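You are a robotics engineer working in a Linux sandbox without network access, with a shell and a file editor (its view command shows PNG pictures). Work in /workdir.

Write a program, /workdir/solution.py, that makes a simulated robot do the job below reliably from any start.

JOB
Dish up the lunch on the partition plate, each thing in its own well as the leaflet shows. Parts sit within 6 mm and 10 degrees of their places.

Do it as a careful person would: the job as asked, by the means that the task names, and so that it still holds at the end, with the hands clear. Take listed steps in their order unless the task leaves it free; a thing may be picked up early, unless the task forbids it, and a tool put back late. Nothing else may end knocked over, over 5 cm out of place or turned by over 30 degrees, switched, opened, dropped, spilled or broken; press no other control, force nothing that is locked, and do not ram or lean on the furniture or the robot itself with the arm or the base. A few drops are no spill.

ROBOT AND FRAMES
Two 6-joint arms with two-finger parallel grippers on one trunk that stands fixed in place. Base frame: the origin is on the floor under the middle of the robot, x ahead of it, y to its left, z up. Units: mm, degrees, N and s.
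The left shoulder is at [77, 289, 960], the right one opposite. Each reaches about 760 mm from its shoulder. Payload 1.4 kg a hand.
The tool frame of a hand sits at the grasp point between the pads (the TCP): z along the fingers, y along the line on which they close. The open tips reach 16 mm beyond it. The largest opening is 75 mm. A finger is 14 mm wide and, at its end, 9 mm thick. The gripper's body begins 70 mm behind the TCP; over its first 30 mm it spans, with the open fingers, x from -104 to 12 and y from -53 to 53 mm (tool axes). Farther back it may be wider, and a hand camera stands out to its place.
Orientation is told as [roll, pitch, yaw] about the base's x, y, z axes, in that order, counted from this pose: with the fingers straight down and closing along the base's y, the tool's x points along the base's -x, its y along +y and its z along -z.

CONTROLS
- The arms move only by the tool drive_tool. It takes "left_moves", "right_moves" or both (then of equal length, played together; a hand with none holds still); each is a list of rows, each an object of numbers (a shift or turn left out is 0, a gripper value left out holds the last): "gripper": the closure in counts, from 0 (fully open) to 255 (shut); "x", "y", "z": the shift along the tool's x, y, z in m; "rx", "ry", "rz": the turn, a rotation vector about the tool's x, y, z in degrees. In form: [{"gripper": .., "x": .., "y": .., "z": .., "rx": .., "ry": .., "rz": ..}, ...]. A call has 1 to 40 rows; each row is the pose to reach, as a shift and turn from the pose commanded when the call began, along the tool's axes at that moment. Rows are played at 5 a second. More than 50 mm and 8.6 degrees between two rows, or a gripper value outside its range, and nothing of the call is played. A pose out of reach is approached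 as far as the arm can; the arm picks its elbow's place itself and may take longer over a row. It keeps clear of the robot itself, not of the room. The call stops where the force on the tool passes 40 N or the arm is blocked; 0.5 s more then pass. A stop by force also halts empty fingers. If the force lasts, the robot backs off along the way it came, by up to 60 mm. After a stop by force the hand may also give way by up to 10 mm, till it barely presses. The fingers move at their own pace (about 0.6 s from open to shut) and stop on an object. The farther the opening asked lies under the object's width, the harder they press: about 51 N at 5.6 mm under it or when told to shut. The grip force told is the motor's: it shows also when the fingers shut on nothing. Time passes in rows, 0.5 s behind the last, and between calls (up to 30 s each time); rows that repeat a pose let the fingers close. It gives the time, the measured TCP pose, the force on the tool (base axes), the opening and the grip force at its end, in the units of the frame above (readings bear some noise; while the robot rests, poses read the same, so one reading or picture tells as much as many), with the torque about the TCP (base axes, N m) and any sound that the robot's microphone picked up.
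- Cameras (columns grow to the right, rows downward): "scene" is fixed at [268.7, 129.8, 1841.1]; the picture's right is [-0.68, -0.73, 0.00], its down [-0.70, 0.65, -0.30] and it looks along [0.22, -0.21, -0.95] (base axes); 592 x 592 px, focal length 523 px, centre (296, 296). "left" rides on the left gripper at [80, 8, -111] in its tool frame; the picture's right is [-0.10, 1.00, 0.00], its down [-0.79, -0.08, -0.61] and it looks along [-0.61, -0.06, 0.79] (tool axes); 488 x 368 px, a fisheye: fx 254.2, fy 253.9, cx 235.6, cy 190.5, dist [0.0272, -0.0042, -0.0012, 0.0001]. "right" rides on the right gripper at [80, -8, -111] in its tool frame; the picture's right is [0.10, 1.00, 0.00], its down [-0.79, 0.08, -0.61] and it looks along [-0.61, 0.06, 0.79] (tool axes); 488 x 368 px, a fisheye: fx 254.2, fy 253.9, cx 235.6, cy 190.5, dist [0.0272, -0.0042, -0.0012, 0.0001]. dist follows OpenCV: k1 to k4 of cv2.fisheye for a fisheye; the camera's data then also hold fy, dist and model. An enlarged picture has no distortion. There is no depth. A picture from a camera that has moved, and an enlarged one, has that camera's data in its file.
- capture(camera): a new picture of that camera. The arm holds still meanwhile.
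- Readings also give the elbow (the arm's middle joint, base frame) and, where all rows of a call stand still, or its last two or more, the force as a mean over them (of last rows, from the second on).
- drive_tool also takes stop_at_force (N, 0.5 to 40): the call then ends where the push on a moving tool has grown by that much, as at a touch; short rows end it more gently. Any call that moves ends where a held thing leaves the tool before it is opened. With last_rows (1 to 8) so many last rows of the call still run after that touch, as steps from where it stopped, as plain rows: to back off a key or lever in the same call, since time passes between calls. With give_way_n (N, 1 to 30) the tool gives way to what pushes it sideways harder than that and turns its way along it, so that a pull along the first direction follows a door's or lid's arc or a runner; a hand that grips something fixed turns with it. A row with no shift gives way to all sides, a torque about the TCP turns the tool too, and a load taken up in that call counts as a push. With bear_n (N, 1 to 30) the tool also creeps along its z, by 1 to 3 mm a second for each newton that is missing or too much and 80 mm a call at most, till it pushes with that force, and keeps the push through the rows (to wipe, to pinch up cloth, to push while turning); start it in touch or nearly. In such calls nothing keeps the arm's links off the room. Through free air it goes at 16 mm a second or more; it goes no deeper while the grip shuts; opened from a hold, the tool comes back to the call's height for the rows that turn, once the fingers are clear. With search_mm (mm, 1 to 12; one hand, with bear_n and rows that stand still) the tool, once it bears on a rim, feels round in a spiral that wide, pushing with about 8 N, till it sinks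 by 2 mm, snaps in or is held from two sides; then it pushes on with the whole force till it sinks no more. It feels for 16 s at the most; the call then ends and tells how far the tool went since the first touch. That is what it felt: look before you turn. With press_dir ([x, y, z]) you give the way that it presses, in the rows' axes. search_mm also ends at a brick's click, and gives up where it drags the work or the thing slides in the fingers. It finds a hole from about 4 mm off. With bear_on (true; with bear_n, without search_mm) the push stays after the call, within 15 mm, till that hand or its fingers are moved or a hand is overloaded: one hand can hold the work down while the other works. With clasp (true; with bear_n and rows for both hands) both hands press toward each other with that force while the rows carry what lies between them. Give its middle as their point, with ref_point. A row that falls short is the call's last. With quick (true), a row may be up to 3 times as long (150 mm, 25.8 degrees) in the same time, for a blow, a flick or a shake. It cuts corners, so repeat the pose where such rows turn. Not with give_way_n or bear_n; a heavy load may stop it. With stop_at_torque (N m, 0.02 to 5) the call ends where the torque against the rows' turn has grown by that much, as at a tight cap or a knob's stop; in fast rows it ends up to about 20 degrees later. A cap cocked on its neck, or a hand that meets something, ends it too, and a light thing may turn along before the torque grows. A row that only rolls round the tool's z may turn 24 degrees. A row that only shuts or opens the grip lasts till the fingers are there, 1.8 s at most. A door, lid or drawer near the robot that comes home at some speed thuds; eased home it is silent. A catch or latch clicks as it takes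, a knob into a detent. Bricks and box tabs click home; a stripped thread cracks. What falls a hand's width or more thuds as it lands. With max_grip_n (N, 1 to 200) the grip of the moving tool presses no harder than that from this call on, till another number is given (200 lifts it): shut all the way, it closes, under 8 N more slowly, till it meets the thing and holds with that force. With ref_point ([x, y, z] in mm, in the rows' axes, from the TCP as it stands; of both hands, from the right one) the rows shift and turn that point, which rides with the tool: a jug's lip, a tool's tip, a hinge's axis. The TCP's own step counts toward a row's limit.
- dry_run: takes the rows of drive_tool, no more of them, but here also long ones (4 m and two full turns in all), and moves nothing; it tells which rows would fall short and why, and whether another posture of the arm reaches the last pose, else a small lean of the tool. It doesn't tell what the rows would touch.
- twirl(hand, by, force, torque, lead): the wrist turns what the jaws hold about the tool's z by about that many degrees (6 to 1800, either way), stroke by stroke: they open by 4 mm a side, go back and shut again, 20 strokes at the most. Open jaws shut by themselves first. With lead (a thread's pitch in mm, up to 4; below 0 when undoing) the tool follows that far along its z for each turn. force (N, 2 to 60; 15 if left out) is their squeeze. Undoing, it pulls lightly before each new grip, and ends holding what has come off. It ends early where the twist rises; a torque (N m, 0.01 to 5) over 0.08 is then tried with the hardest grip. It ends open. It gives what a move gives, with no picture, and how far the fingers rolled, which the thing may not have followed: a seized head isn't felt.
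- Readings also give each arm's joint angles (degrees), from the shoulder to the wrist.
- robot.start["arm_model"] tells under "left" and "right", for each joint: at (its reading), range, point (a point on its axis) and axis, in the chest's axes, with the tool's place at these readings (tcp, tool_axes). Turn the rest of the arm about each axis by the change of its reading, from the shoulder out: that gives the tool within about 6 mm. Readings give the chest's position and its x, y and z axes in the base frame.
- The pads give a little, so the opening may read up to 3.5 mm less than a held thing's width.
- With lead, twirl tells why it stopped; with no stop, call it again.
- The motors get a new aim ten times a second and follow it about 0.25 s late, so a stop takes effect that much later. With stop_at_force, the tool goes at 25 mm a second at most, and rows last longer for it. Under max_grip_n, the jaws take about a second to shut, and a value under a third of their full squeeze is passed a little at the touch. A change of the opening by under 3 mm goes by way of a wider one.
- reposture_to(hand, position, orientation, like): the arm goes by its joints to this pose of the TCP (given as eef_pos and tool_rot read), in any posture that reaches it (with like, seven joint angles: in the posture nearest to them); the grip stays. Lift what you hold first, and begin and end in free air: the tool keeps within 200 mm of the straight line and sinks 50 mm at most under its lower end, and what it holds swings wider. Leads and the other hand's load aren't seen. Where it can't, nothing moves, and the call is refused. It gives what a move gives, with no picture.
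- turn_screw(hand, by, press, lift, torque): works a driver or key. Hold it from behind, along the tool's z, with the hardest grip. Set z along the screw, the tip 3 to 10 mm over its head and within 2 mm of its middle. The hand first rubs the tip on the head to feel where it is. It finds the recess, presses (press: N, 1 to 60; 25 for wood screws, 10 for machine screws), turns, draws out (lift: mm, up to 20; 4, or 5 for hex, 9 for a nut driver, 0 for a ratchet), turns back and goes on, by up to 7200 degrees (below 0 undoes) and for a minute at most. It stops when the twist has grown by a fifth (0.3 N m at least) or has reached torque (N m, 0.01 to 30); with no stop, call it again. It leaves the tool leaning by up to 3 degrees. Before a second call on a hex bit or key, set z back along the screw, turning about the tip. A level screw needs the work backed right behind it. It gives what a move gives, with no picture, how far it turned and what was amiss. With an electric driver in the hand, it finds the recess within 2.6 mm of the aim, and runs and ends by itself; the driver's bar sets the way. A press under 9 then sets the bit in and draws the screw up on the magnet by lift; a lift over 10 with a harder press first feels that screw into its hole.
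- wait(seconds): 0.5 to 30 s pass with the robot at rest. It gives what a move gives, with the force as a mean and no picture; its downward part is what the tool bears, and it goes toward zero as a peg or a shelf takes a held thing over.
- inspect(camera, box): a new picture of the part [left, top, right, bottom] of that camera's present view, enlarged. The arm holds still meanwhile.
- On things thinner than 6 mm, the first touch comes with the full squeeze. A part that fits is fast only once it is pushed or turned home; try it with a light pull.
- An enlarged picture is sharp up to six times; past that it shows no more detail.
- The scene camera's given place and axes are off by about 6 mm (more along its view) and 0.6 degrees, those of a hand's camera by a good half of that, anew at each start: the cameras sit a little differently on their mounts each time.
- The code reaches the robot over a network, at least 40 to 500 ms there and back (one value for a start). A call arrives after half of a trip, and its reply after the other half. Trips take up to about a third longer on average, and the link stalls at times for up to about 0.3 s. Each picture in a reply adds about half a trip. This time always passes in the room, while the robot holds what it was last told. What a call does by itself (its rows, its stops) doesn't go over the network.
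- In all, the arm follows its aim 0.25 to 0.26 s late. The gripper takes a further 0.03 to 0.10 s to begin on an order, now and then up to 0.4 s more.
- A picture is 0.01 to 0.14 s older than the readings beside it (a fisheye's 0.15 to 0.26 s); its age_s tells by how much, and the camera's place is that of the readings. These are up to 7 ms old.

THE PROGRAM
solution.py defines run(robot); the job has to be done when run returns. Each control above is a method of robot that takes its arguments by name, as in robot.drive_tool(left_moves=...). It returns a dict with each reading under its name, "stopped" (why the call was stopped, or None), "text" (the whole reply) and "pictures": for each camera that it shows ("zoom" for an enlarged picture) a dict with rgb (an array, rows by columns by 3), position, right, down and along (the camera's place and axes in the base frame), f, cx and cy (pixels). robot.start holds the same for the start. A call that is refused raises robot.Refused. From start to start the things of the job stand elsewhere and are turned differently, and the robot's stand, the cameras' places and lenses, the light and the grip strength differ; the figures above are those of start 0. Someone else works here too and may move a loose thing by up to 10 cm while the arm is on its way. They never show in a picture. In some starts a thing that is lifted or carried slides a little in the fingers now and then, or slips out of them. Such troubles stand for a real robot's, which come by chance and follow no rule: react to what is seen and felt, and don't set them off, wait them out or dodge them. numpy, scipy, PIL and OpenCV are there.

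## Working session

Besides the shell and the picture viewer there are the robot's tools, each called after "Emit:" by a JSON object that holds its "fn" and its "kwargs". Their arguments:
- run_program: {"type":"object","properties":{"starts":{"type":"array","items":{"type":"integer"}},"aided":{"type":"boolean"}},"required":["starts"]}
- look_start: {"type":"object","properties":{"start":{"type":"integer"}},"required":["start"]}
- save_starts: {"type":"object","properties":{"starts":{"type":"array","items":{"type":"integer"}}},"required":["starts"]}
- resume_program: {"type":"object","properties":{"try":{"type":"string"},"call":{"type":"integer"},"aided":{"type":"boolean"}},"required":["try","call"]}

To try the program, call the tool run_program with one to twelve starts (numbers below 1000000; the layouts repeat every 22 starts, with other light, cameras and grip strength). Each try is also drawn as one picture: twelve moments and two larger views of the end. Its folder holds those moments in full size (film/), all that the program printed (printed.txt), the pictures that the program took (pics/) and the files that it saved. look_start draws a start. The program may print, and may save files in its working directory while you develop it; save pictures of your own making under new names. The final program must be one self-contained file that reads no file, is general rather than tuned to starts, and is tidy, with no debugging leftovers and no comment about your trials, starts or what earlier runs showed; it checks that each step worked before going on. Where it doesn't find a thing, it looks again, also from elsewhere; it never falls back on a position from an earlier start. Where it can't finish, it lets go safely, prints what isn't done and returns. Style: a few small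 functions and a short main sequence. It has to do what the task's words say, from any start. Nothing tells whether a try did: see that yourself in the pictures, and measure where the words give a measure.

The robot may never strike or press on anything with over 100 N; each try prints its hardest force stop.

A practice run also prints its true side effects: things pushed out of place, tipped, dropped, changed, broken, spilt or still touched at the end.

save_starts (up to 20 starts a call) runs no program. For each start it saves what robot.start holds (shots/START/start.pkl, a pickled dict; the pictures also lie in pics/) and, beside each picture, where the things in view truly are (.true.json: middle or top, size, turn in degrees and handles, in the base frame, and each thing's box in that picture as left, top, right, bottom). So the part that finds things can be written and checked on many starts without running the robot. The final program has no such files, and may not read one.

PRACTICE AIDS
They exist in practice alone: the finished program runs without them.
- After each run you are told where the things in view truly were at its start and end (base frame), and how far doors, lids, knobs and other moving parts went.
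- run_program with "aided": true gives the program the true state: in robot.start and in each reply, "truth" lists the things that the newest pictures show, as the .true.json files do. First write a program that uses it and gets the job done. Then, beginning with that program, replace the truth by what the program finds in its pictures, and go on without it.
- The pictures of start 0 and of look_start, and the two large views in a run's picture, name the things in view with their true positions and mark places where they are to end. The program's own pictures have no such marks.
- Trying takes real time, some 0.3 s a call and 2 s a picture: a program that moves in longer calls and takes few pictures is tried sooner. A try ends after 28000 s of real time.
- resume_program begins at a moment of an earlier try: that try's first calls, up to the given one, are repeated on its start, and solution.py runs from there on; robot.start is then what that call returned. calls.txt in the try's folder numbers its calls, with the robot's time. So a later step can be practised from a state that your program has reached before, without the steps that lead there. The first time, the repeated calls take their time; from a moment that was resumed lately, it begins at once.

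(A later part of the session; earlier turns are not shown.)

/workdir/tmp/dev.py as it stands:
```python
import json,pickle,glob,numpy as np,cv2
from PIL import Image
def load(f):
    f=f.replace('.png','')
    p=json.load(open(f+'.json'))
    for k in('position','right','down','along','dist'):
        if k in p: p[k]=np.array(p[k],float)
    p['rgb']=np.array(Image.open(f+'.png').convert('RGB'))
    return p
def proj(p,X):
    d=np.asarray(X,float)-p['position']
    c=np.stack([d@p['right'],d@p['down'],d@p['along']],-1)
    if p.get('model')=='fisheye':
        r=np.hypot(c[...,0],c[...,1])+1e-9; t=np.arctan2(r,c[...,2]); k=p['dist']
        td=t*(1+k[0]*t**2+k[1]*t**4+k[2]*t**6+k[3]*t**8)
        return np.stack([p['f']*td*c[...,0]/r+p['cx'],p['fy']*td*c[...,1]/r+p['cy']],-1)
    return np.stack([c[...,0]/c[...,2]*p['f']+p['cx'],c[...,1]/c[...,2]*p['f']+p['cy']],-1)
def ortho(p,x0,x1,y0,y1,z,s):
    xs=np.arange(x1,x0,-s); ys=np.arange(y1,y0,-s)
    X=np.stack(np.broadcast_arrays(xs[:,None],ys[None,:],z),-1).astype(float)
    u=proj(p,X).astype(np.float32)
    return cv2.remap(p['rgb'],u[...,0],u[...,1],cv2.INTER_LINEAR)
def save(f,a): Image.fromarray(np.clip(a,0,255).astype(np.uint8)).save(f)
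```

```bash
cd /workdir; cat src/g_table.py src/h_job.py
```

```text
# ---------------------------------------------------------------- keeping track of the table

FAINT, SURE, PLAIN = 0.25, 0.55, 0.75  # scores of a thing that is seen


class Table:
    """What is known of the plate, the things and the furniture, and the arms that work among them."""

    def __init__(self, robot):
        self.arms, self.things = [Arm(robot, hand) for hand in SHOULDERS], lunch()
        self.plate = self.mat = None
        self.working = self.arms[0]
        self.furniture = [slab(835)]
        self.duds = []  # the places where a thing was seen but could not be taken

    def others(self, but):
        """The things, save these, that are known to lie somewhere."""
        but = [*but, *(arm.thing for arm in self.arms)]
        return [thing for thing in self.things if thing.pose is not None and thing not in but]

    def thing_boxes(self, but=None):
        return [thing_box(thing.kind, thing.pose) for thing in self.others([but])]

    def boxes_to_come(self, before):
        """The things still to be served ahead of that one, in their wells."""
        ahead = self.things[:self.things.index(before)]
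        return [thing_box(thing.kind, self.plate @ thing.well) for thing in ahead if not thing.placed]

    def plate_box(self):
        return Box(self.plate @ shift(z=-106.5), PLATE_HALF - 18, 18, 100)

    def boxes(self, but=None):
        return self.thing_boxes(but) + self.furniture + ROBOT + ([] if self.plate is None else [self.plate_box()])

    def on_plate(self, pose):
        return self.plate_box().distance(np.array([[*pose[:2, 3], TABLE_TOP]]))[0] < 0

    def floor(self, kind, pose):
        """How low the fingertips may go beside a thing at that pose."""
        return self.plate[2, 3] + 1.5 if self.on_plate(pose) else min(MAT_TOP + 1.5, kind.middle(pose)[2] - 4)

    def in_place(self, thing):
        off = inv(self.plate @ thing.well) @ thing.pose
        aside, raised = norm(thing.kind.middle(off)[:2]), thing.kind.middle(off)[2] - thing.kind.height / 2
        turned = bearing(off[:3, 0]) if thing.kind is SPOON else 0
        return norm([aside / (4 if thing.under else 5.5), raised / 9, slant(off) / 13, turned / 9]) < 1

    # -- moving about

    def park(self, arm):
        pose = tool_pose((250, arm.side * 390, 960))
        if gap(arm.tool(), pose)[0] > 60:
            arm.travel(pose, self.boxes())

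    def travel(self, arm, goal, opening=None):
        for other in self.arms:
            if other is not arm:
                self.park(other)
        self.working = arm
        arm.travel(goal, self.boxes(), opening)

    def view_from(self, arm, pose):
        self.travel(arm, pose, OPEN)
        return arm.view()

    def look_at(self, point, spins=(-40, 40)):
        """Views of a point from several sides, by the arm at work unless the other sees much better."""
        point = np.minimum(point, [np.inf, np.inf, 795])
        options = {arm: [viewpoint(arm, point, spin, self.boxes()) for spin in spins] for arm in self.arms}
        arm = min(options, key=lambda arm: np.mean([cost for _, cost in options[arm]]) - 0.8 * (arm is self.working))
        return [self.view_from(arm, pose) for pose, _ in options[arm]]

    def sweep(self, offset=0):
        """Views of all the table. Each offset gives other viewpoints."""
        x, y = min(self.plate[0, 3], 460), self.plate[1, 3]
        rows = [(x - 125, 930, 5), (x - 10, 930, 0), (x + 100, 930, -15), (x + 190, 900, -38)]
        spots = [(*row, 370) for row in rows] + [(*row, 150) for row in rows[::-1]]
        return [self.view_from(arm, tool_pose((ahead, y + arm.side * (aside + offset), z), 0, pitch, arm.side * offset))
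                for arm in self.arms[::-1] for ahead, z, pitch, aside in spots]

    # -- the plate

    def move_plate(self, pose):
        for thing in self.things:
            if thing.placed:
                thing.pose = pose @ inv(self.plate) @ thing.pose
        self.plate = pose

    def refit_plate(self, views):
        """Correct the plate's pose by these views. Tells whether they let it be where it was."""
        found = fit([view.without(self.things) for view in views], self.plate, PLATE_CURVES, [10, 10, 5, 0.3, 0.3, 2])
        if found.score > 0.45 and found.count > 60:
            self.move_plate(found.pose)
        return found.score > 0.3 or found.count < 100

    def find_plate(self, arm):
        """Look from one place after another till the plate is in sight. Gives the view and the plate's pose in it."""
        for x, y in (380, 60), (420, 160), (330, 120), (440, 0), (400, 260):
            view = self.view_from(arm, tool_pose((x, arm.side * y, 930), 0, -10, -arm.side * 10))
            found = self.plate is not None and fit_plate(view.without(self.things), self.plate) or search_plate(view)
            if found:
                return view, found.pose
        raise Mishap("the plate is not in sight")

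    def calibrate(self, arm):
        """See the plate from many postures, to learn how the arm and its camera truly stand."""
        view, pose = self.find_plate(arm)
        arm.sightings.append(sight(view, pose))
        plate, views = calibrate([arm], level(pose)), [view]
        ahead = shift(*plate[:3, 3]) @ turn("z", bearing(plate[:3, 3] - SHOULDERS[arm.hand]))
        for x, y, z, tilt, yaw in ((-40, 0, 110, 0, 70), (-60, 60, 100, 15, 35), (-30, 0, 110, 0, 0), (-40, 0, 110, 0, -70),
                                   (-60, -60, 100, 15, -35), (20, 0, 90, 40, 0), (-100, 0, 130, 25, 0)):
            view = self.view_from(arm, ahead @ tool_pose((x, y, z), 0, -tilt, yaw))
            if found := fit_plate(view, plate):
                views.append(view)
                arm.sightings.append(sight(view, found.pose))
                plate = calibrate([arm], plate)
        for view in views:
            view.place()
        arm.white[:] = steel_colour(views, plate)
        self.plate = plate

    # -- the things

    def survey(self):
        """Calibrate the arms, and find the plate, the furniture and all the things."""
        for arm in self.arms:
            self.calibrate(arm)
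        self.plate = calibrate(self.arms, self.plate)
        views = self.sweep()
        for view in views:
            if found := fit_plate(view, self.plate, 1):
                view.arm.sightings.append(sight(view, found.pose))
        self.plate = calibrate(self.arms, self.plate)
        for view in views:
            view.place()
        scan = Scan(views, Grid((150, -650), (930, 760)))
        self.mat = find_mat(scan)
        self.furniture = [slab(TABLE_TOP), find_leaflet(scan, self.mat), *find_basin(scan)]
        self.search(views, self.things, FAINT)
        for thing in self.things:
            if thing.score < PLAIN:
                self.locate(thing, views)

    def examine(self, views, kind, guess):
        """The fit of a thing near a guessed pose, scored by its edges, its colour, and whether it can lie there."""
        views = best_views(views, kind, guess)
        if not views:
            return Fit(guess, 0.0, 0)
        found = fit_resting(views, kind, guess)
        middle, lowest = kind.middle(found.pose), carry(found.pose, kind.body())[:, 2].min()
        sunk = (self.plate[2, 3] - 13 - lowest) / 6 if self.on_plate(found.pose) else (TABLE_TOP - 6 - lowest) / 10
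        sunk = max(sunk, 0, *(-box.distance(middle[None])[0] / 8 for box in self.furniture))
        duds = sum(norm(dud - middle) < 20 for dud in self.duds)
        found.score *= colour_match(views, kind, found.pose) * np.exp(-sunk ** 2) * 0.7 ** duds
        return found

    def finds(self, views, wanted, around=None):
        """Pairs of fit and kind, the best first, for these things anywhere on the table or round a point."""
        low, high = self.mat.pose[:2, 3] - self.mat.half - 70, self.mat.pose[:2, 3] + self.mat.half + (200, 70)
        if around is not None:
            low, high = np.maximum(low, around[:2] - 230), np.minimum(high, around[:2] + 230)
        scan = Scan(views, Grid(low, np.maximum(high, low + 60)))
        points = np.insert(scan.grid.xy, 2, PLATE_TOP + 1, axis=-1)
        room = np.all([box.distance(points) > 10 for box in self.furniture + ROBOT], axis=0)
        plate = self.plate_box().distance(points - 25 * UP) < 0
        finds = [(self.examine(views, kind, guess), kind) for kind in dict.fromkeys(thing.kind for thing in wanted)
                 for guess in scan.guesses(kind, [room & ~plate, plate])]
        return sorted(finds, key=lambda find: -find[0].score)

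    def is_free(self, kind, pose, but):
        return not any(overlap(kind, pose, other) for other in self.others(but))

    def search(self, views, wanted, least, around=None):
        """Set the poses of those of the things that are found with that score. Gives the rest."""
        wanted = list(wanted)
        for found, kind in self.finds(views, wanted, around) if wanted else ():
            thing = next((thing for thing in wanted if thing.kind is kind), None)
            if thing and found.score > least and self.is_free(kind, found.pose, wanted):
                thing.pose, thing.score = found.pose, found.score
                wanted.remove(thing)
        return wanted

    def reexamine(self, views, thing):
        """The fit of a thing where it was last seen. Most likely it still sits as it was set down, or has rolled a little."""
        kind, views = thing.kind, best_views(views, thing.kind, thing.pose)
        fits = [self.examine(views, kind, thing.pose)]
        seated = thing.seat is not None and norm(kind.middle(self.plate @ thing.seat) - thing.middle()) < 25
        if views and seated and (fits[0].score < SURE or abs(slant(fits[0].pose) - slant(thing.seat)) < 40):
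            tries, bonus = (16, 1.5) if is_lying(kind, thing.seat) else (1, 1.2)
            for one in filter(None, (thing, thing.under)):
                fits.append(fit_widely([view.without([one.under]) for view in views], self.plate @ one.seat, kind.curves,
                                       [6, 6, 0.15, 0.01, 0.01, 8], PLAIN, tries))
                fits[-1].score *= bonus * colour_match(views, kind, fits[-1].pose)
        return max(fits, key=lambda found: found.score)

    def update(self, views, thing):
        """Find the thing and its neighbours anew in these views."""
        around, unsure, thing.score = thing.middle(), [], 0.0
        if self.on_plate(thing.pose):
            self.refit_plate(views)
        near = [other for other in self.others([thing]) if not other.placed and norm(other.middle() - around) < 170]
        for other in thing, *near:
            found = self.reexamine(views, other)
            if found.score > (FAINT if other is thing else SURE) and self.is_free(other.kind, found.pose, [other]):
                other.pose, other.score = found.pose, found.score
            if thing.score < SURE if other is thing else found.count > 40 and found.score < FAINT:
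                unsure.append(other)
        self.search(views, unsure, SURE, around)

    def confirm(self, thing, pose):
        """Look closely for the thing at that pose, and follow it if it is near there. Gives the clearest fit."""
        fits, thing.pose = [Fit(None, 0.0, 0)], pose
        for spins in (-40, 40), (70, 0, -70), (-40, 40):
            before = thing.middle()
            self.update(self.look_at(before, spins), thing)
            if norm((thing.middle() - before)[:2]) < 25:
                fits.append(Fit(thing.pose, thing.score, 0))
                if thing.score > SURE or len(fits) > 2:
                    break
        return max(fits, key=lambda found: found.score)

    def locate(self, thing, views=None):
        """Find the thing where it was last seen, or else anywhere on the table. Tells whether it was found.

        The longer the search has brought nothing clearer, the fainter a fit will do.
        """
        best = Fit(None, 0.0, 0) if thing.pose is None else self.confirm(thing, thing.pose)
        for offset, enough in (0, SURE), (30, 0.4), (-30, 0.33):
            if best.score > enough:
                break
            views = views if views and not offset else self.sweep(offset)
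            for found in [found for found, kind in self.finds(views, [thing])
                          if found.score > 0.15 and self.is_free(kind, found.pose, [thing])][:3]:
                if best.score < SURE:
                    best = max(best, self.confirm(thing, found.pose), key=lambda found: found.score)
        thing.pose, thing.score = best.pose, best.score
        return thing.pose is not None

    def inspect(self):
        """Look over the whole plate, and unmark the things that no longer seem to be in their wells."""
        corners = carry(self.plate, np.array([[60, 90, 15], [-70, 90, 15], [-70, -90, 15], [60, -90, 15]]))
        views = [view for corner in corners for view in self.look_at(corner, (0,))]
        hidden = [thing.under for thing in self.things if thing.placed]
        for thing in self.things:
            if thing.placed and thing not in hidden:
                best = best_views(views, thing.kind, thing.pose, 1) or views
                self.refit_plate(best)
                found = self.reexamine(best, thing)
                thing.placed = found.score > SURE and self.in_place(replace(thing, pose=found.pose))


# ---------------------------------------------------------------- picking and placing

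def backed(tool, distance):
    """The tool moved up by that much, in the plane between its fingers."""
    way = UP - tool[2, 1] * tool[:3, 1]
    return shift(*way * distance / way[2]) @ tool


def clear_of(thing, tool):
    """The tool moved up till its fingertips are over the thing."""
    return backed(tool, carry(thing.pose, thing.kind.body())[:, 2].max() - tool[2, 3] + 32)


def squared(hold):
    """The hold on the spoon once the closing fingers have turned it square to them."""
    return HANDLE @ turn("z", 90 - (bearing(hold[:3, 1]) + 90) % 180) @ inv(HANDLE) @ hold


def check_hold(arm, view):
    """See how the held thing sits between the fingers, and tell how clearly. The rice bowl may go on sagging."""
    thing, kind = arm.thing, arm.thing.kind
    if abs(arm.opening - kind.width) > 0.2 * kind.width + 3:
        raise Mishap("the fingers do not hold it")
    hold, sway = (arm.hold, 4) if kind is RICE else (arm.first_hold, 1.5)
    guess = view.tool @ inv(hold)
    found = fit_widely([view.without([thing.under])], guess, kind.curves, [3, 3, 3, sway, sway, 3], PLAIN, 8)
    if found.score > SURE and gap(found.pose, guess)[0] < 14:
        thing.pose = found.pose if kind is RICE else with_likely_depth(view, kind, found.pose, guess)
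        arm.hold = inv(thing.pose) @ view.tool
    return found.score


def with_likely_depth(view, kind, pose, guess):
    """One view tells little of the distance, so move the pose along the line of sight toward the guess."""
    ray = kind.middle(pose) - view.camera[:3, 3]
    ray, weights = ray / norm(ray), np.array([1.5, 1.5, 3]) ** -2
    return shift(*ray * (ray * weights @ (kind.middle(guess) - kind.middle(pose))) / (ray * weights @ ray + 1 / 9)) @ pose


def aim(table, arm, thing, tool):
    """Come over the thing and correct the grip by a last look. Found twice at one place, it need not show from here."""
    kind = thing.kind
    view = table.view_from(arm, clear_of(thing, tool)).without([thing.under])
    spin = 2.5 if kind is SPOON or is_lying(kind, thing.pose) else 0.01
    found = fit_widely([view], thing.pose, kind.curves, [4, 4, 1.2, 0.3, 0.3, spin], PLAIN, 4)
    if found.score > 0.45 and gap(found.pose, thing.pose)[0] < 12:
        tool, thing.pose = found.pose @ inv(thing.pose) @ tool, found.pose
    elif thing.doubted is None or norm(thing.doubted - thing.middle()) > 8:
        thing.doubted = thing.middle()
        raise Mishap("it is not where it was")
    return tool


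def pick(table, arm, thing, tool):
    kind, tool = thing.kind, aim(table, arm, thing, tool)
    arm.set_fingers(kind.opening)
    arm.settle(backed(clear_of(thing, tool), -6))
    arm.reach(backed(tool, 5), stop_at_force=25)
    arm.lower(tool)
    arm.set_fingers(0, kind.squeeze)
    before, hold = thing.pose, inv(thing.pose) @ arm.tool()
    arm.hold = arm.first_hold = squared(hold) if kind is SPOON else hold
    arm.thing, arm.origin, thing.seat = thing, arm.tool(), None
    arm.reach(backed(arm.tool(), 45 if kind is RICE else 25))
    if kind is not RICE and arm.opening < kind.width / 3:
        arm.thing, thing.pose = None, before
        table.duds.append(thing.middle())
        raise Mishap("the fingers shut on nothing")
    view = arm.view()
    held = check_hold(arm, view)
    if kind is RICE and fit([view], before, kind.curves, [3, 3, 1, 1, 1, 1]).score > max(SURE, held):
        raise Mishap("it has stayed behind")


def put(table, arm, place):
    """Set the held thing down at that place of the plate's frame."""
    thing = arm.thing
    for _ in range(4):
        (tool,), (cost,) = grip_costs(table, arm, thing, table.plate @ place, arm.hold[None])
        if cost > 80:
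            raise Mishap("its place is out of reach with this grip")
        target = inv(table.plate) @ tool @ inv(arm.hold)
        table.travel(arm, shift(z=50) @ tool)
        for rise in 16, 4:
            view = arm.view()
            check_hold(arm, view)
            if not table.refit_plate([view]) and rise == 16:
                raise Mishap("the plate is not where it was")
            goal = table.plate @ target @ arm.hold
            if (gap(goal, tool) > (12, 10)).any():
                break
            arm.reach(shift(z=rise) @ goal, stop_at_force=25)
        else:
            thing.seat = place
            arm.lower(goal)
            let_go(arm)
            thing.pose = table.plate @ place
            return
    raise Mishap("it does not keep still in the fingers")


def let_go(arm):
    thing, arm.thing = arm.thing, None
    arm.set_fingers(thing.kind.opening)
    arm.reach(clear_of(thing, arm.tool()))


def put_back(table, arm):
    """Set the held thing down where it came from, or where it touches on the way down."""
    table.travel(arm, backed(arm.origin, 30))
    with suppress(Mishap):
        arm.reach(arm.origin, stop_at_force=15)
    if arm.thing:
        let_go(arm)


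def recover(table):
    """After a mishap: empty the hand, back off upward, and make sure of the plate."""
    arm = table.working
    for _ in range(3):
        with suppress(Mishap):
            if arm.thing:
                put_back(table, arm)
            if arm.tool()[2, 3] < 850:
                arm.reach(backed(arm.tool(), 30))
            return table.move_plate(level(table.find_plate(arm)[1]))
    if arm.thing:
        let_go(arm)


def serve(table, thing, early=False):
    """Bring one thing to its well, till it is seen to sit there. Ahead of its turn, only bring it onto the plate."""
    table.duds.clear()
    if thing.under:
        thing.well[:2, 3] = (thing.under.well + inv(table.plate) @ thing.under.pose)[:2, 3] / 2
    for _ in range(9):
        try:
            if not table.locate(thing) or early and table.on_plate(thing.pose):
                return
            if table.in_place(thing):
                thing.placed, thing.seat = True, thing.well
                return
            leg = plan(table, thing, early)
            if leg:
                arm, tool, place = leg
                pick(table, arm, thing, tool)
                put(table, arm, place)
            elif thing.score > PLAIN:
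                return print(f"{thing.kind.name}: no grip has room and is in reach")
            else:
                table.duds.append(thing.middle())
        except Mishap as mishap:
            print(f"{thing.kind.name}: {mishap}")
            recover(table)


def serve_all(table):
    """A tumbler on its side is fetched first, while the empty plate leaves room for the hand."""
    for thing in table.things:
        if thing.pose is not None and is_lying(thing.kind, thing.pose):
            serve(table, thing, early=True)
    for thing in table.things:
        if not thing.placed and (not thing.under or thing.under.placed):
            serve(table, thing)


def run(robot):
    table = Table(robot)
    try:
        table.survey()
        serve_all(table)
        table.inspect()
        serve_all(table)
        for arm in table.arms:
            table.park(arm)
    except Mishap as mishap:
        print(f"Stopped: {mishap}")
    for thing in table.things:
        if not thing.placed:
            print(f"Not done: the {thing.kind.name} is not seen in its well.")
```

```bash
cd /workdir; cat exp/dev.py; cat tmp/lib.py; cat show.sh brief.sh; cat tmp/ed.py
```

```text
# ================================================================ development only
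import pickle, time, traceback
np.set_printoptions(suppress=True, precision=1, linewidth=200)
class Log:
    n = 0; tail = []
    def append(s, e):
        with open('log_%02d.pkl' % (s.n // 60), 'ab') as f: pickle.dump(e, f)
        s.n += 'pic' in e; s.tail = s.tail[-59:] + [dict(truth=e.get('truth'))]
LOG, NAMES = Log(), {'dal c':'dal cup','rasam':'rasam cup','green':'greens cup','curd ':'curd cup','small':'tumbler','rice ':'rice bowl','spice':'spice powder cup','cashe':'cashew cup','vadai':'vadai','jagge':'jaggery cake','sesam':'sesame ball','blue-':'spoon'}
class S: table=None; stage=''; truth=None; calls=0; clock=0
class Proxy:
    def __init__(s, robot): s.robot, s.start, s.Refused = robot, robot.start, robot.Refused; S.truth = robot.start.get('truth')
    def snap(s):
        T = S.table
        return dict(stage=S.stage, call=S.calls, plate=None if T is None else T.plate, things=[] if T is None else [(t.kind.name, t.pose, t.placed) for t in T.things],
                    holds={} if T is None else {a.hand: (a.thing.kind.name, a.hold) for a in T.arms if a.thing})
    def drive_tool(s, **kw):
        if S.calls > 1400: raise RuntimeError('dev cap')
        r = s.robot.drive_tool(**kw); S.calls += 1; S.clock = r['clock']
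        odd = [l for l in r['text'].split('\n') if l and not l.startswith(('stopped in', 'left_', 'right_', 'chest', 'clock', 'truth', 'left joints', 'right joints', 'stops so far'))]
        if odd: print('      !!', S.calls, S.stage, str(odd)[:400])
        LOG.append(dict(s.snap(), kw=kw, r={k: v for k, v in r.items() if k not in ('pictures',)}))
        return r
    def capture(s, camera):
        r = s.robot.capture(camera=camera); S.calls += 1; S.truth = r.get('truth', S.truth)
        LOG.append(dict(s.snap(), hand=camera, pic=r['pictures'][camera], opening={a.hand: a.opening for a in S.table.arms}[camera], truth=r.get('truth')))
        return r
def true_of(thing):
    if not S.truth or thing.pose is None: return ''
    P = [t for t in S.truth if 'plate' in t['name']]; C = [t for t in S.truth if NAMES.get(t['name'][:5]) == thing.kind.name]
    if not P or not C: return ''
    W = S.table.plate @ inv(shift(*P[0]['centre'][:2], 764) @ turn('z', P[0]['yaw'] + 90))
    d = [thing.middle() - carry(W, np.array([t['centre']]))[0] for t in C]; i = np.argmin(norm(d, axis=1))
    return f"err {d[i]} t{C[i]['tilt']}"
def show(thing): return 'None' if thing.pose is None else f"{thing.score:.2f} {thing.middle()} t{slant(thing.pose):.0f} {true_of(thing)}"
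def traced(owner, name, after):
    f = owner[name] if isinstance(owner, dict) else getattr(owner, name)
    def g(*a, **k):
        old, S.stage = S.stage, S.stage + '/' + name
        try:
            r = f(*a, **k); after(r, *a); return r
        finally: S.stage = old
    owner.__setitem__(name, g) if isinstance(owner, dict) else setattr(owner, name, g)
def say(*a): print(f'[{S.calls} {S.clock:.0f}s]', *a)
def angles(T): return Rotation.from_matrix((T @ DOWN)[:3, :3]).as_euler('xyz', degrees=True)
G = globals()
traced(Table, '__init__', lambda r, t, robot: setattr(S, 'table', t))
traced(Table, 'survey', lambda r, t: [say('plate', untwist(t.plate), [(a.hand, len(a.sightings), a.calibration.offsets) for a in t.arms])] + [print('   ', x.kind.name, show(x)) for x in t.things])
traced(Table, 'locate', lambda r, t, x, *a: say('located', x.kind.name, show(x), *(('off', x.kind.middle(inv(t.plate @ x.well) @ x.pose) - UP * x.kind.height / 2, 'OK' if t.in_place(x) else 'NOT') if r and t.on_plate(x.pose) else ())))
traced(Table, 'update', lambda r, t, v, x: x.score > SURE or say('  not seen', x.kind.name, show(x)))
traced(Table, 'inspect', lambda r, t: say('inspected', [x.kind.name for x in t.things if not x.placed]))
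traced(G, 'recover', lambda *a: None)
traced(G, 'aim', lambda r, t, a, x, tool: say('  aim', r[:3, 3] - tool[:3, 3]))
traced(Table, 'sweep', lambda r, *a: say('sweep'))
traced(Table, 'refit_plate', lambda r, *a: r or say('plate refit failed'))
traced(G, 'plan', lambda r, t, x, early: r and say('  plan', r[0].hand, r[1][:3, 3], angles(r[1]), 'well' if r[2] is x.well else f'rest {r[2][:3, 3]} {bearing(r[2][:3, 2]):.0f}'))
traced(G, 'pick', lambda r, *a: None)
traced(G, 'put', lambda r, *a: None)
traced(G, 'let_go', lambda r, a: None)
traced(G, 'check_hold', lambda r, a, v: say('  hold' if r > SURE else '  HOLD?', '%.2f' % r, a.opening, carry(inv(a.hold), UP[None] * a.thing.kind.height / 2)[0], show(a.thing)))
_run = run
def run(robot):
    t0 = time.time()
    try: _run(Proxy(robot))
    except Exception: print(traceback.format_exc())
    T = S.table
    pickle.dump(dict(start={k: v for k, v in robot.start.items()}, cal={a.hand: dict(a.calibration.__dict__) for a in T.arms}, white={a.hand: a.white for a in T.arms},
                     furniture=[b.__dict__ for b in T.furniture], mat=T.mat and T.mat.__dict__), open('log.pkl', 'wb'))
    say('end, real %.0fs cpu %.0fs rss %d' % (time.time() - t0, time.process_time(), __import__('resource').getrusage(0).ru_maxrss // 1024))
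    if S.truth and S.calls > 100:
        last = {}
        for e in LOG.tail:
            if e.get('truth'): last.update({n: [t for t in e['truth'] if t['name'] == n] for n in {t['name'] for t in e['truth']}})
        P = last['partition plate'][0]; P = shift(*P['centre'][:2], 764) @ turn('z', P['yaw'] + 90)
        for x in T.things:
            C = [t for n in last for t in last[n] if NAMES.get(n[:5]) == x.kind.name]
            if C:
                d = [carry(inv(P @ x.well), np.array([t['centre']]))[0] - UP * x.kind.height / 2 for t in C]; i = np.argmin(norm(d, axis=1))
                print('FINAL', x.kind.name, d[i], 'tilt', C[i]['tilt'], 'yaw %.0f' % wrap(C[i]['yaw'] + 90 - bearing(P[:3, 0])) if x.kind is SPOON else '', 'BAD' if norm(d[i]) > 5 or C[i]['tilt'] > 8 else '')
    print('\n' * 3000)
import glob,sys,pickle,time,json
for f in sorted(glob.glob('/workdir/src/*.py')): exec(compile(open(f).read(),f,'exec'))
from PIL import Image
np.set_printoptions(suppress=True,precision=2,linewidth=200)
def save(f,a): Image.fromarray(np.clip(a,0,255).astype(np.uint8)).save(f)
def rd(e): return tool_pose(e['r'][e['hand']+'_eef_pos'],*e['r'][e['hand']+'_tool_rot'])
def told(e):
    p=e['pic']; return inv(rd(e))@twist(np.r_[p['position'],Rotation.from_matrix(np.stack([p['right'],p['down'],p['along']],1)).as_rotvec(degrees=True)])
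from types import SimpleNamespace as NS
def mkview(e,cal): return View(e['pic'],NS(read=rd(e),opening=e['r'][e['hand']+'_grip_width'],calibration=cal,white=np.zeros(3,np.float32)))
def true_plate(truth):
    t=[t for t in truth if 'plate' in t['name']][0]; return shift(*t['centre'][:2],764)@turn('z',t['yaw']+90)
def draw(v,pose,curves,im=None,k=2,col=(0,255,255)):
    if im is None: im=cv2.resize(v.lens['rgb'],None,fx=k,fy=k,interpolation=cv2.INTER_CUBIC)
    for c in curves:
        for u in v.pixels(carry(pose,c.trace(v,pose)[0])):
            if abs(u).max()<3000: cv2.circle(im,tuple(((u+.5)*k*16-8).astype(int).tolist()),12,col,-1,cv2.LINE_AA,4)
    return im
def sheet(f,ims,cols):
    ims=list(ims)
    while len(ims)%cols: ims.append(ims[0]*0)
    save(f,np.vstack([np.hstack(ims[i:i+cols]) for i in range(0,len(ims),cols)]))
def loadrun(s):
    D=pickle.load(open(f'runs/008_start{s}/log.pkl','rb')); D['cal'],plate=pickle.load(open(f'tmp/cal{s}.pkl','rb'))
    D['plate']=plate; D['W']=plate@inv(true_plate(D['truth']))
    for e in D['log']: e['v']=mkview(e,D['cal'][e['hand']])
    for h in SHOULDERS:
        V=[e['v'] for e in D['log'] if e['hand']==h]; w=steel_colour(V[:13],plate)
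        for v in V: v.white=w
    return D
NAMES={'dal c':'dal','rasam':'rasam','green':'greens','curd ':'curd','small':'tumbler','rice ':'rice','spice':'spice','cashe':'cashew','vadai':'vadai','jagge':'cake','sesam':'ball','blue-':'spoon'}
def crop(v,centre,half,size=200):
    u=v.pixels(np.array([centre],float))[0]; w=half*v.lens['f']/norm(centre-v.camera[:3,3]); k=size/2/w
    A=np.array([[k,0,size/2-k*u[0]],[0,k,size/2-k*u[1]]])
    return cv2.warpAffine(v.lens['rgb'],A,(size,size),flags=cv2.INTER_CUBIC),A
def over(im,A,v,pose,curves,col=(0,255,255)):
    for c in curves:
        for p in v.pixels(carry(pose,c.trace(v,pose)[0])): cv2.circle(im,tuple((A@[*p,1]*16).astype(int).tolist()),10,col,-1,cv2.LINE_AA,4)
    return im
def now(e):
    t=e['thing']; c=[x for x in e['truth'] if x['name']==t['name']]
    return min(c,key=lambda x:norm(np.array(x['centre'])-t['centre'])) if c else t
KN={'dal':DAL,'rasam':RASAM,'greens':GREENS,'curd':CURD,'tumbler':TUMBLER,'rice':RICE,'spice':SPICE,'cashew':CASHEW,'vadai':VADAI,'cake':CAKE,'ball':BALL,'spoon':SPOON}
BYNAME={k.name:k for k in KN.values()}
def load(run):
    D=pickle.load(open(f'/workdir/runs/{run}/log.pkl','rb')); D['C']={}; D['log']=[]
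    for f in sorted(glob.glob(f'/workdir/runs/{run}/log_*.pkl')):
        with open(f,'rb') as F:
            while F.peek(1): D['log'].append(pickle.load(F))
    for h,c in D['cal'].items(): D['C'][h]=Calibration.__new__(Calibration); D['C'][h].__dict__.update(c)
    D['caps']=[e for e in D['log'] if 'pic' in e]
    return D
def vw(D,e):
    c=D['C'][e['hand']]; return View(e['pic'],NS(read=told_camera(e['pic'])@inv(c.told_mount),opening=e['opening'],calibration=c,white=D['white'][e['hand']]))
def truths(e,key): return [t for t in e['truth'] if NAMES.get(t['name'][:5])==key]
def frameW(e): return e['plate']@inv(true_plate(e['truth'])) if any('plate' in t['name'] for t in e['truth']) else None
def lying_truth(t): return shift(*t['centre'])@turn('z',t['yaw']-90)@turn('y',t['tilt'])@shift(z=-37.5)
def setviews(o):
    D=dict(white=o['white'],C={})
    for h,c in o['C'].items(): D['C'][h]=Calibration.__new__(Calibration); D['C'][h].__dict__.update(c)
    return [vw(D,e) for e in o['views']]
def table_at(D,call):
    e=[e for e in D['log'] if e['call']>=call][0]; T=Table(NS(start=D['start'])); T.plate=e['plate']
    for a in T.arms: a.calibration=D['C'][a.hand]; a.white=D['white'][a.hand]
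    for x,(n,p,placed) in zip(T.things,e['things']): x.pose,x.placed=p,placed
    T.furniture=[Box(**b) for b in D['furniture']]; T.mat=Box(**D['mat']); return T
def angles(T): return Rotation.from_matrix((T @ DOWN)[:3, :3]).as_euler('xyz', degrees=True).round().astype(int)
def bare_table(o):
    T=Table.__new__(Table); T.plate=o['plate']; T.things=[Thing(BYNAME[n],None,pose=p) for n,p,_ in o['things']]; T.furniture=[slab(740)]; T.duds=[]; return T
#!/bin/sh
grep -v '^$' /workdir/runs/$1/printed.txt -h | cut -c1-${2:-220}
#!/bin/sh
# brief.sh RUNDIR : only the unusual lines
grep -v '^$' /workdir/runs/$1/printed.txt -h | grep -v '  hold \|  aim \|^    \w.* [01]\.[89]. \[\|^    \w.* 1\... \[\|plan .* well$\| OK$\|FINAL.* $' | grep -v 'located.* \(0\.[7-9]\|1\.\).*t[0-9]*$' | cut -c1-${2:-170}
def sub(f,a,b):
    f=[p for p in __import__('glob').glob('/workdir/src/*.py') if p.split('/')[-1].startswith(f)][0] if len(f)==1 else f
    s=open(f).read(); assert s.count(a)==1,(f,a,s.count(a)); open(f,'w').write(s.replace(a,b))
```

```bash
cd /workdir; ./brief.sh 017_start5 230 | head -70; cat tmp/t28.py tmp/t77.py tmp/t78.py tmp/t41.py
```

```text
[68 184s] sweep
[68 184s] plate [388.5 119.7 764.    0.    0.    0.1] [('left', 13, array([-0.2, -0.4, -0.3,  0.3,  0.7,  0.2])), ('right', 14, array([ 0.4, -0.7, -0.2, -1.7, -1.2,  0.8]))]
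    jaggery cake 0.77 [ 221.2 -267.1  757. ] t0 err [ 0.  -0.6  3. ] t17
[73 228s]   plan left [637.6 303.6 769.8] [  1.7 -36.   -1.4] rest [-3.2 34.7 13.2] -105
tumbler: stopped in row 40 (left hand): the held thing left the tool; the commanded pose is now the measured one
[93 282s]   not seen tumbler 0.37 [380.8 128.1 822.5] t84 err [14.1  0.7 43.6] t85
[106 345s]   not seen tumbler 0.29 [169.7 310.6 768.8] t85 err [-197.   183.    -9.9] t85
[139 421s] sweep
      !! 143 /locate ['left hand out of reach, approached as far as the arm can: row 23 (row 23: the arm would meet the other arm; short by 2.0 mm and 5.0 degrees)']
tumbler: row 1 steps farther than a row can; nothing moved
      !! 148 /locate ['left hand out of reach, approached as far as the arm can: row 23 (row 23: the arm would meet the other arm; short by 2.0 mm and 5.0 degrees)']
tumbler: row 1 steps farther than a row can; nothing moved
      !! 153 /locate ['left hand out of reach, approached as far as the arm can: row 23 (row 23: the arm would meet the other arm; short by 3.0 mm and 5.0 degrees)']
tumbler: row 1 steps farther than a row can; nothing moved
      !! 158 /locate ['left hand out of reach, approached as far as the arm can: row 23 (row 23: the arm would meet the other arm; short by 3.0 mm and 6.0 degrees)']
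tumbler: row 1 steps farther than a row can; nothing moved
      !! 164 /locate ['left hand out of reach, approached as far as the arm can: row 23 (row 23: the arm would meet the other arm; short by 3.0 mm and 6.0 degrees)']
tumbler: row 1 steps farther than a row can; nothing moved
      !! 169 /locate ['left hand out of reach, approached as far as the arm can: row 23 (row 23: the arm would meet the other arm; short by 2.0 mm and 4.0 degrees)']
tumbler: row 1 steps farther than a row can; nothing moved
      !! 174 /locate ['left hand out of reach, approached as far as the arm can: row 23 (row 23: the arm would meet the other arm; short by 2.0 mm and 4.0 degrees)']
tumbler: row 1 steps farther than a row can; nothing moved
      !! 179 /locate ['left hand out of reach, approached as far as the arm can: row 23 (row 23: the arm would meet the other arm; short by 3.0 mm and 5.0 degrees)']
tumbler: row 1 steps farther than a row can; nothing moved
curd cup: it is not where it was
      !! 324 /locate ['left hand out of reach, approached as far as the arm can: row 23 (row 23: the arm would meet the other arm; short by 3.0 mm and 5.0 degrees)']
tumbler: row 1 steps farther than a row can; nothing moved
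      !! 329 /locate ['left hand out of reach, approached as far as the arm can: row 23 (row 23: the arm would meet the other arm; short by 2.0 mm and 4.0 degrees)']
tumbler: row 1 steps farther than a row can; nothing moved
      !! 334 /locate ['left hand out of reach, approached as far as the arm can: row 23 (row 23: the arm would meet the other arm; short by 2.0 mm and 4.0 degrees)']
tumbler: row 1 steps farther than a row can; nothing moved
      !! 339 /locate ['left hand out of reach, approached as far as the arm can: row 23 (row 23: the arm would meet the other arm; short by 2.0 mm and 4.0 degrees)']
tumbler: row 1 steps farther than a row can; nothing moved
      !! 344 /locate ['left hand out of reach, approached as far as the arm can: row 23 (row 23: the arm would meet the other arm; short by 2.0 mm and 4.0 degrees)']
tumbler: row 1 steps farther than a row can; nothing moved
      !! 349 /locate ['left hand out of reach, approached as far as the arm can: row 23 (row 23: the arm would meet the other arm; short by 2.0 mm and 5.0 degrees)']
tumbler: row 1 steps farther than a row can; nothing moved
      !! 354 /locate ['left hand out of reach, approached as far as the arm can: row 23 (row 23: the arm would meet the other arm; short by 2.0 mm and 3.0 degrees)']
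tumbler: row 1 steps farther than a row can; nothing moved
      !! 359 /locate ['left hand out of reach, approached as far as the arm can: row 23 (row 23: the arm would meet the other arm; short by 2.0 mm and 5.0 degrees)']
tumbler: row 1 steps farther than a row can; nothing moved
      !! 364 /locate ['left hand out of reach, approached as far as the arm can: row 23 (row 23: the arm would meet the other arm; short by 3.0 mm and 4.0 degrees)']
tumbler: row 1 steps farther than a row can; nothing moved
rice bowl: stopped in row 7 (left hand): the force on the tool changed by as much as was asked; the commanded pose now lies on the row's line, as far along as the tool got
rice bowl: stopped in row 7 (left hand): the force on the tool changed by as much as was asked; the commanded pose now lies on the row's line, as far along as the tool got
rice bowl: stopped in row 6 (left hand): the force on the tool changed by as much as was asked; the commanded pose now lies on the row's line, as far along as the tool got
[454 1292s]   not seen rice bowl 0.40 [533.8 467.7 776.7] t0 err [ -5.1   0.1 -25.5] t28
[461 1312s]   not seen rice bowl 0.29 [532.6 469.8 779.1] t0 err [  5.8 -21.2 -19.3] t34
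      !! 471 /locate/sweep ["right hand out of reach, approached as far as the arm can: row 9 (row 9: the arm can't take that pose from this posture; short by 28.0 mm and 0.0 degrees)"]
      !! 475 /locate/sweep ["right hand out of reach, approached as far as the arm can: row 6 (row 6: the arm can't take that pose from this posture; short by 11.0 mm and 2.0 degrees)"]
      !! 478 /locate/sweep ['right hand out of reach, approached as far as the arm can: row 6 (row 6: joint 4 at its end (1 is at the shoulder); short by 18.0 mm and 1.0 degrees)']
      !! 481 /locate/sweep ['right hand out of reach, approached as far as the arm can: row 7 (row 7: joint 4 at its end (1 is at the shoulder); short by 10.0 mm and 1.0 degrees)']
      !! 486 /locate/sweep ['left hand out of reach, approached as far as the arm can: row 9 (row 9: joint 4 at its end (1 is at the shoulder); short by 29.0 mm and 0.0 degrees)']
      !! 488 /locate/sweep ['left hand out of reach, approached as far as the arm can: row 10 (row 10: joint 4 at its end (1 is at the shoulder); short by 31.0 mm and 1.0 degrees)']
      !! 490 /locate/sweep ["left hand out of reach, approached as far as the arm can: row 12 (row 12: the arm can't take that pose from this posture; short by 21.0 mm and 2.0 degrees)"]
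[499 1388s] sweep
[503 1408s] located rice bowl 0.97 [526.  489.8 798.6] t32 err [-1.2 -0.1 -0. ] t33 off [ 47.  132.8  24. ] NOT
[521 1441s]   HOLD? 0.47 2.6 [-12.4  46.6  42.7] 0.97 [507.1 366.3 814.8] t7 err [ -2.2  13.  -16.8] t25
rice bowl: stopped in row 9 (left hand): the held thing left the tool; the commanded pose is now the measured one
[529 1466s]   not seen rice bowl 0.00 [459.3 351.2 756.4] t5 err [-11.7   2.4 -46.4] t46
[536 1482s]   not seen rice bowl 0.00 [459.3 351.2 756.4] t5 err [ 27.2 -21.  -27.5] t0
      !! 546 /locate/sweep ["right hand out of reach, approached as far as the arm can: row 9 (row 9: the arm can't take that pose from this posture; short by 23.0 mm and 0.0 degrees)"]
      !! 548 /locate/sweep ["right hand out of reach, approached as far as the arm can: row 6 (row 6: the arm can't take that pose from this posture; short by 20.0 mm and 3.0 degrees)"]
      !! 551 /locate/sweep ['right hand out of reach, approached as far as the arm can: row 6 (row 6: joint 4 at its end (1 is at the shoulder); short by 17.0 mm and 1.0 degrees)']
      !! 555 /locate/sweep ['right hand out of reach, approached as far as the arm can: row 7 (row 7: joint 4 at its end (1 is at the shoulder); short by 7.0 mm and 1.0 degrees)']
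      !! 560 /locate/sweep ['left hand out of reach, approached as far as the arm can: row 9 (row 9: joint 4 at its end (1 is at the shoulder); short by 11.0 mm and 0.0 degrees)']
      !! 562 /locate/sweep ['left hand out of reach, approached as far as the arm can: row 9 (row 9: joint 4 at its end (1 is at the shoulder); short by 9.0 mm and 0.0 degrees)']
      !! 564 /locate/sweep ["left hand out of reach, approached as far as the arm can: row 12 (row 12: the arm can't take that pose from this posture; short by 11.0 mm and 1.0 degrees)"]
[573 1554s] sweep
[578 1579s]   not seen rice bowl 0.29 [ 631.5 -148.5  787.5] t0 err [ 199.5 -520.7    3.6] t0
exec(open('tmp/lib.py').read())
D=load(sys.argv[1]); a,b=map(int,sys.argv[2:4])
for e in D['log']:
    if a<=e['call']<=b:
        if 'pic' in e: print(e['call'],e['stage'],'capture'); continue
        h=[k for k in e['kw'] if 'moves' in k][0][:-6]; r=e['r']; rows=e['kw'][h+'_moves']
        print(e['call'],e['stage'],h,len(rows),'g',rows[0].get('gripper'),{k:v for k,v in e['kw'].items() if 'moves' not in k},'t%.1f'%r['clock'],r[h+'_eef_pos'],r[h+'_tool_rot'],'F',r[h+'_contact_force'],'w',r[h+'_grip_width'],r[h+'_grasp_force'],(r['stopped'] or '')[:70])
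# true moves of things by call
exec(open('tmp/lib.py').read())
D=load(sys.argv[1]); keys=sys.argv[2].split(','); last={}
for e in D['caps']:
    for t in e['truth']:
        k=NAMES.get(t['name'][:5],'plate' if 'plate' in t['name'] else '')
        if k in keys and not any(norm(np.array(t['centre'])-c)<4 for c in last.get(k,[])[-(2 if k in('vadai','cake','ball') else 1):]):
            last.setdefault(k,[]).append(np.array(t['centre'])); print(e['call'],e['stage'],k,t['centre'],'yaw',t['yaw'],'tilt',t['tilt'])
exec(open('tmp/lib.py').read())
D=load(sys.argv[1]); calls=list(map(int,sys.argv[2].split(',')))
sheet('tmp/o.png',[e['pic']['rgb'] for e in D['caps'] if e['call'] in calls],3)
exec(open('tmp/lib.py').read())
run,a,b,key=sys.argv[1],int(sys.argv[2]),int(sys.argv[3]),sys.argv[4]
half=float(sys.argv[5]) if len(sys.argv)>5 else 80
D=load(run+'/../'+run if 0 else run); ims=[]
for e in D['caps']:
    if a<=e['call']<=b:
        v=vw(D,e); T=truths(e,key)
        P=[p for n,p,_ in e['things'] if n==KN[key].name and p is not None]
        if not T and not P: continue
        W=e['plate']@inv(true_plate(e['truth'])) if any('plate' in t['name'] for t in e['truth']) else np.eye(4)
        c=min([carry(W,np.array([t['centre']]))[0] for t in T],key=lambda c:norm(c-v.tool[:3,3])) if T else KN[key].middle(P[0])
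        im,A=crop(v,c,half,240)
        for p in P: over(im,A,v,p,KN[key].curves)
        cv2.putText(im,f"{e['call']} {e['stage'].split('/')[-1]}",(3,12),0,0.4,(255,255,0),1)
        print(e['call'],e['stage'],[(t['centre'],t['tilt'],t['yaw']) for t in T],e['opening'])
        ims.append(im)
sheet('tmp/o.png',ims[:24],6)
```

```bash
cd /workdir; ./brief.sh 017_start3 200 | head -70
```

```text
[68 183s] sweep
[77 244s] plate [442.2  75.4 764.    0.    0.   -0.3] [('left', 14, array([ 0. , -0.5, -0.4, -3.2, -1.2, -2. ])), ('right', 14, array([ 0.2, -0.5,  0.3, -2.2, -1.3, -3.9]))]
    curd cup 0.77 [442.7 342.9 765.4] t0 err [ 0.2  0.4 -3.6] t0
    sesame ball 0.60 [ 550.3 -149.7  761.1] t0 err [ 2.2  1.4 -4.9] t0
[83 266s]   plan left [700.4 238.7 768.4] [  1.6 -46.6  12. ] rest [-3.2 34.7 13.2] -105
[108 329s] located tumbler 0.80 [422.8  73.6 780.4] t86 err [-0.3  0.1 -0.2] t85 off [-118.6  143.1  -11.9] NOT
[175 479s]   not seen greens cup 0.00 [662.2 280.3 756.8] t0 err [15.7  0.1 -9.6] t32
[183 497s]   not seen greens cup 0.00 [662.2 280.3 756.8] t0 err [15.7  0.1 -9.6] t32
[217 557s] sweep
[222 573s]   not seen greens cup 0.00 [ 325.7 -146.3  759. ] t0 err [-320.8 -426.4   -7.4] t32
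[229 592s]   not seen greens cup 0.00 [ 325.7 -146.3  759. ] t0 err [-320.8 -426.4   -7.4] t32
[263 656s] sweep
[268 673s]   not seen greens cup 0.00 [ 335.  -189.9  788.8] t0 err [-311.4 -470.    22.4] t32
[274 688s]   not seen greens cup 0.00 [ 335.  -189.9  788.8] t0 err [-311.4 -470.    22.4] t32
[307 744s] sweep
[307 744s] located greens cup None
[341 824s] located tumbler 0.83 [422.7  73.5 780.5] t86 err [-0.4  0.3 -0.1] t85 off [-118.7  143.3  -11.9] NOT
tumbler: it is not where it was
[351 863s] located tumbler 0.76 [423.3  78.3 780.9] t86 err [-0.1  2.8 -0.1] t85 off [-118.4  145.8  -11.9] NOT
[525 1272s]   plan right [ 271.2 -198.1  771.4] [-0.9  6.7 -0.2] rest [-100.  -95.    0.] 0
[550 1331s] located vadai 1.04 [342.5 -17.7 773.7] t0 err [ 1.2  0.9 -0.9] t0 off [-126.  -228.9  -10.4] NOT
spoon: it is not where it was
spoon: stopped in row 1 (right hand): the force on the tool passed its limit at 40 N (the readings are from after the stop); the commanded pose is now the measured one
[686 1656s] located sesame ball 0.64 [ 550.6 -149.1  759.9] t0 err [ 2.1  2.  -5.3] t0
[720 1736s] inspected ['greens cup']
[754 1798s] sweep
[788 1856s] sweep
[822 1914s] sweep
[822 1914s] located greens cup None
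Not done: the greens cup is not seen in its well.
[823 1920s] end, real 2595s cpu 273s rss 229
FINAL greens cup [100.1 209.5  -6.2] tilt 31  BAD
```

```bash
cd /workdir; export OMP_NUM_THREADS=1; python3 tmp/t77.py 017_start3 greens,tumbler | head -20; python3 tmp/t28.py 017_start3 78 96 | cut -c1-220; python3 tmp/t78.py 017_start3 80,82,84,85,86,91,92,93,171,173,174,175
```

```text
3 /survey greens [663.0, 282.0, 759.0] yaw -77.0 tilt 0
3 /survey tumbler [705.0, 242.0, 766.0] yaw -79.0 tilt 85
92 /pick greens [647.0, 282.0, 767.0] yaw -84.0 tilt 32
92 /pick tumbler [698.0, 240.0, 780.0] yaw -75.0 tilt 87
95 /put tumbler [430.0, 76.0, 828.0] yaw 166.0 tilt 87
98 /put tumbler [428.0, 75.0, 796.0] yaw 164.0 tilt 86
105 /locate tumbler [424.0, 75.0, 780.0] yaw 165.0 tilt 85
361 /pick tumbler [424.0, 74.0, 801.0] yaw 164.0 tilt 85
364 /put tumbler [540.0, -69.0, 840.0] yaw -130.0 tilt 0
366 /put tumbler [543.0, -72.0, 806.0] yaw -130.0 tilt 1
372 /locate tumbler [543.0, -71.0, 791.0] yaw -130.0 tilt 0
78 /locate right 25 g None {} t251.1 [253.2, -385.9, 959.6] [1.6, 0.9, -4.2] F [0.5, -0.3, 0.9] w 75.1 0.0 
79 /locate left 27 g 0 {} t257.2 [632.3, 244.9, 862.4] [-24.0, -28.7, 39.2] F [-0.9, -0.2, 0.1] w 75.2 0.0 
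80 /locate capture
81 /locate left 39 g 0 {} t265.8 [600.4, 249.6, 893.2] [23.6, -22.3, -51.6] F [0.3, -0.6, -0.2] w 75.2 0.0 
82 /locate capture
83 /locate capture
84 /pick/aim left 26 g 0 {} t281.9 [701.9, 238.4, 823.2] [6.3, -44.1, 7.8] F [-0.8, 1.3, 0.0] w 75.2 0.1 
85 /pick/aim capture
86 /pick left 2 g 14 {'max_grip_n': 200} t283.1 [701.9, 238.8, 823.2] [6.3, -44.1, 7.8] F [0.1, -0.2, 0.0] w 70.9 0.1 
87 /pick left 2 g None {} t284.3 [707.4, 237.4, 816.4] [6.0, -44.3, 8.4] F [0.9, 0.2, 0.2] w 70.9 0.0 
88 /pick left 8 g None {'stop_at_force': 25} t287.1 [714.2, 238.7, 774.5] [5.8, -46.0, 8.1] F [-0.6, 0.7, 2.7] w 70.9 0.0 
89 /pick left 3 g None {'stop_at_force': 25} t288.4 [717.2, 237.0, 771.1] [5.4, -47.1, 8.3] F [1.4, 0.3, 4.4] w 70.9 0.1 
90 /pick left 2 g 255 {'max_grip_n': 25} t290.4 [706.1, 239.2, 758.1] [6.3, -43.9, 7.9] F [-3.7, 1.3, 1.7] w 51.8 21.9 
91 /pick left 4 g None {} t291.9 [699.5, 238.1, 775.8] [6.6, -42.1, 7.6] F [0.1, -1.2, -1.5] w 51.6 21.5 
92 /pick capture
93 /put left 40 g None {} t301.3 [463.0, 86.4, 824.9] [-1.9, -43.3, -95.1] F [-1.2, 0.4, -0.7] w 51.6 21.7 
94 /put left 12 g None {} t304.3 [434.9, 79.1, 827.4] [-2.7, -43.9, -106.5] F [-0.3, -0.2, -0.1] w 51.6 20.9 
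95 /put capture
96 /put capture
```

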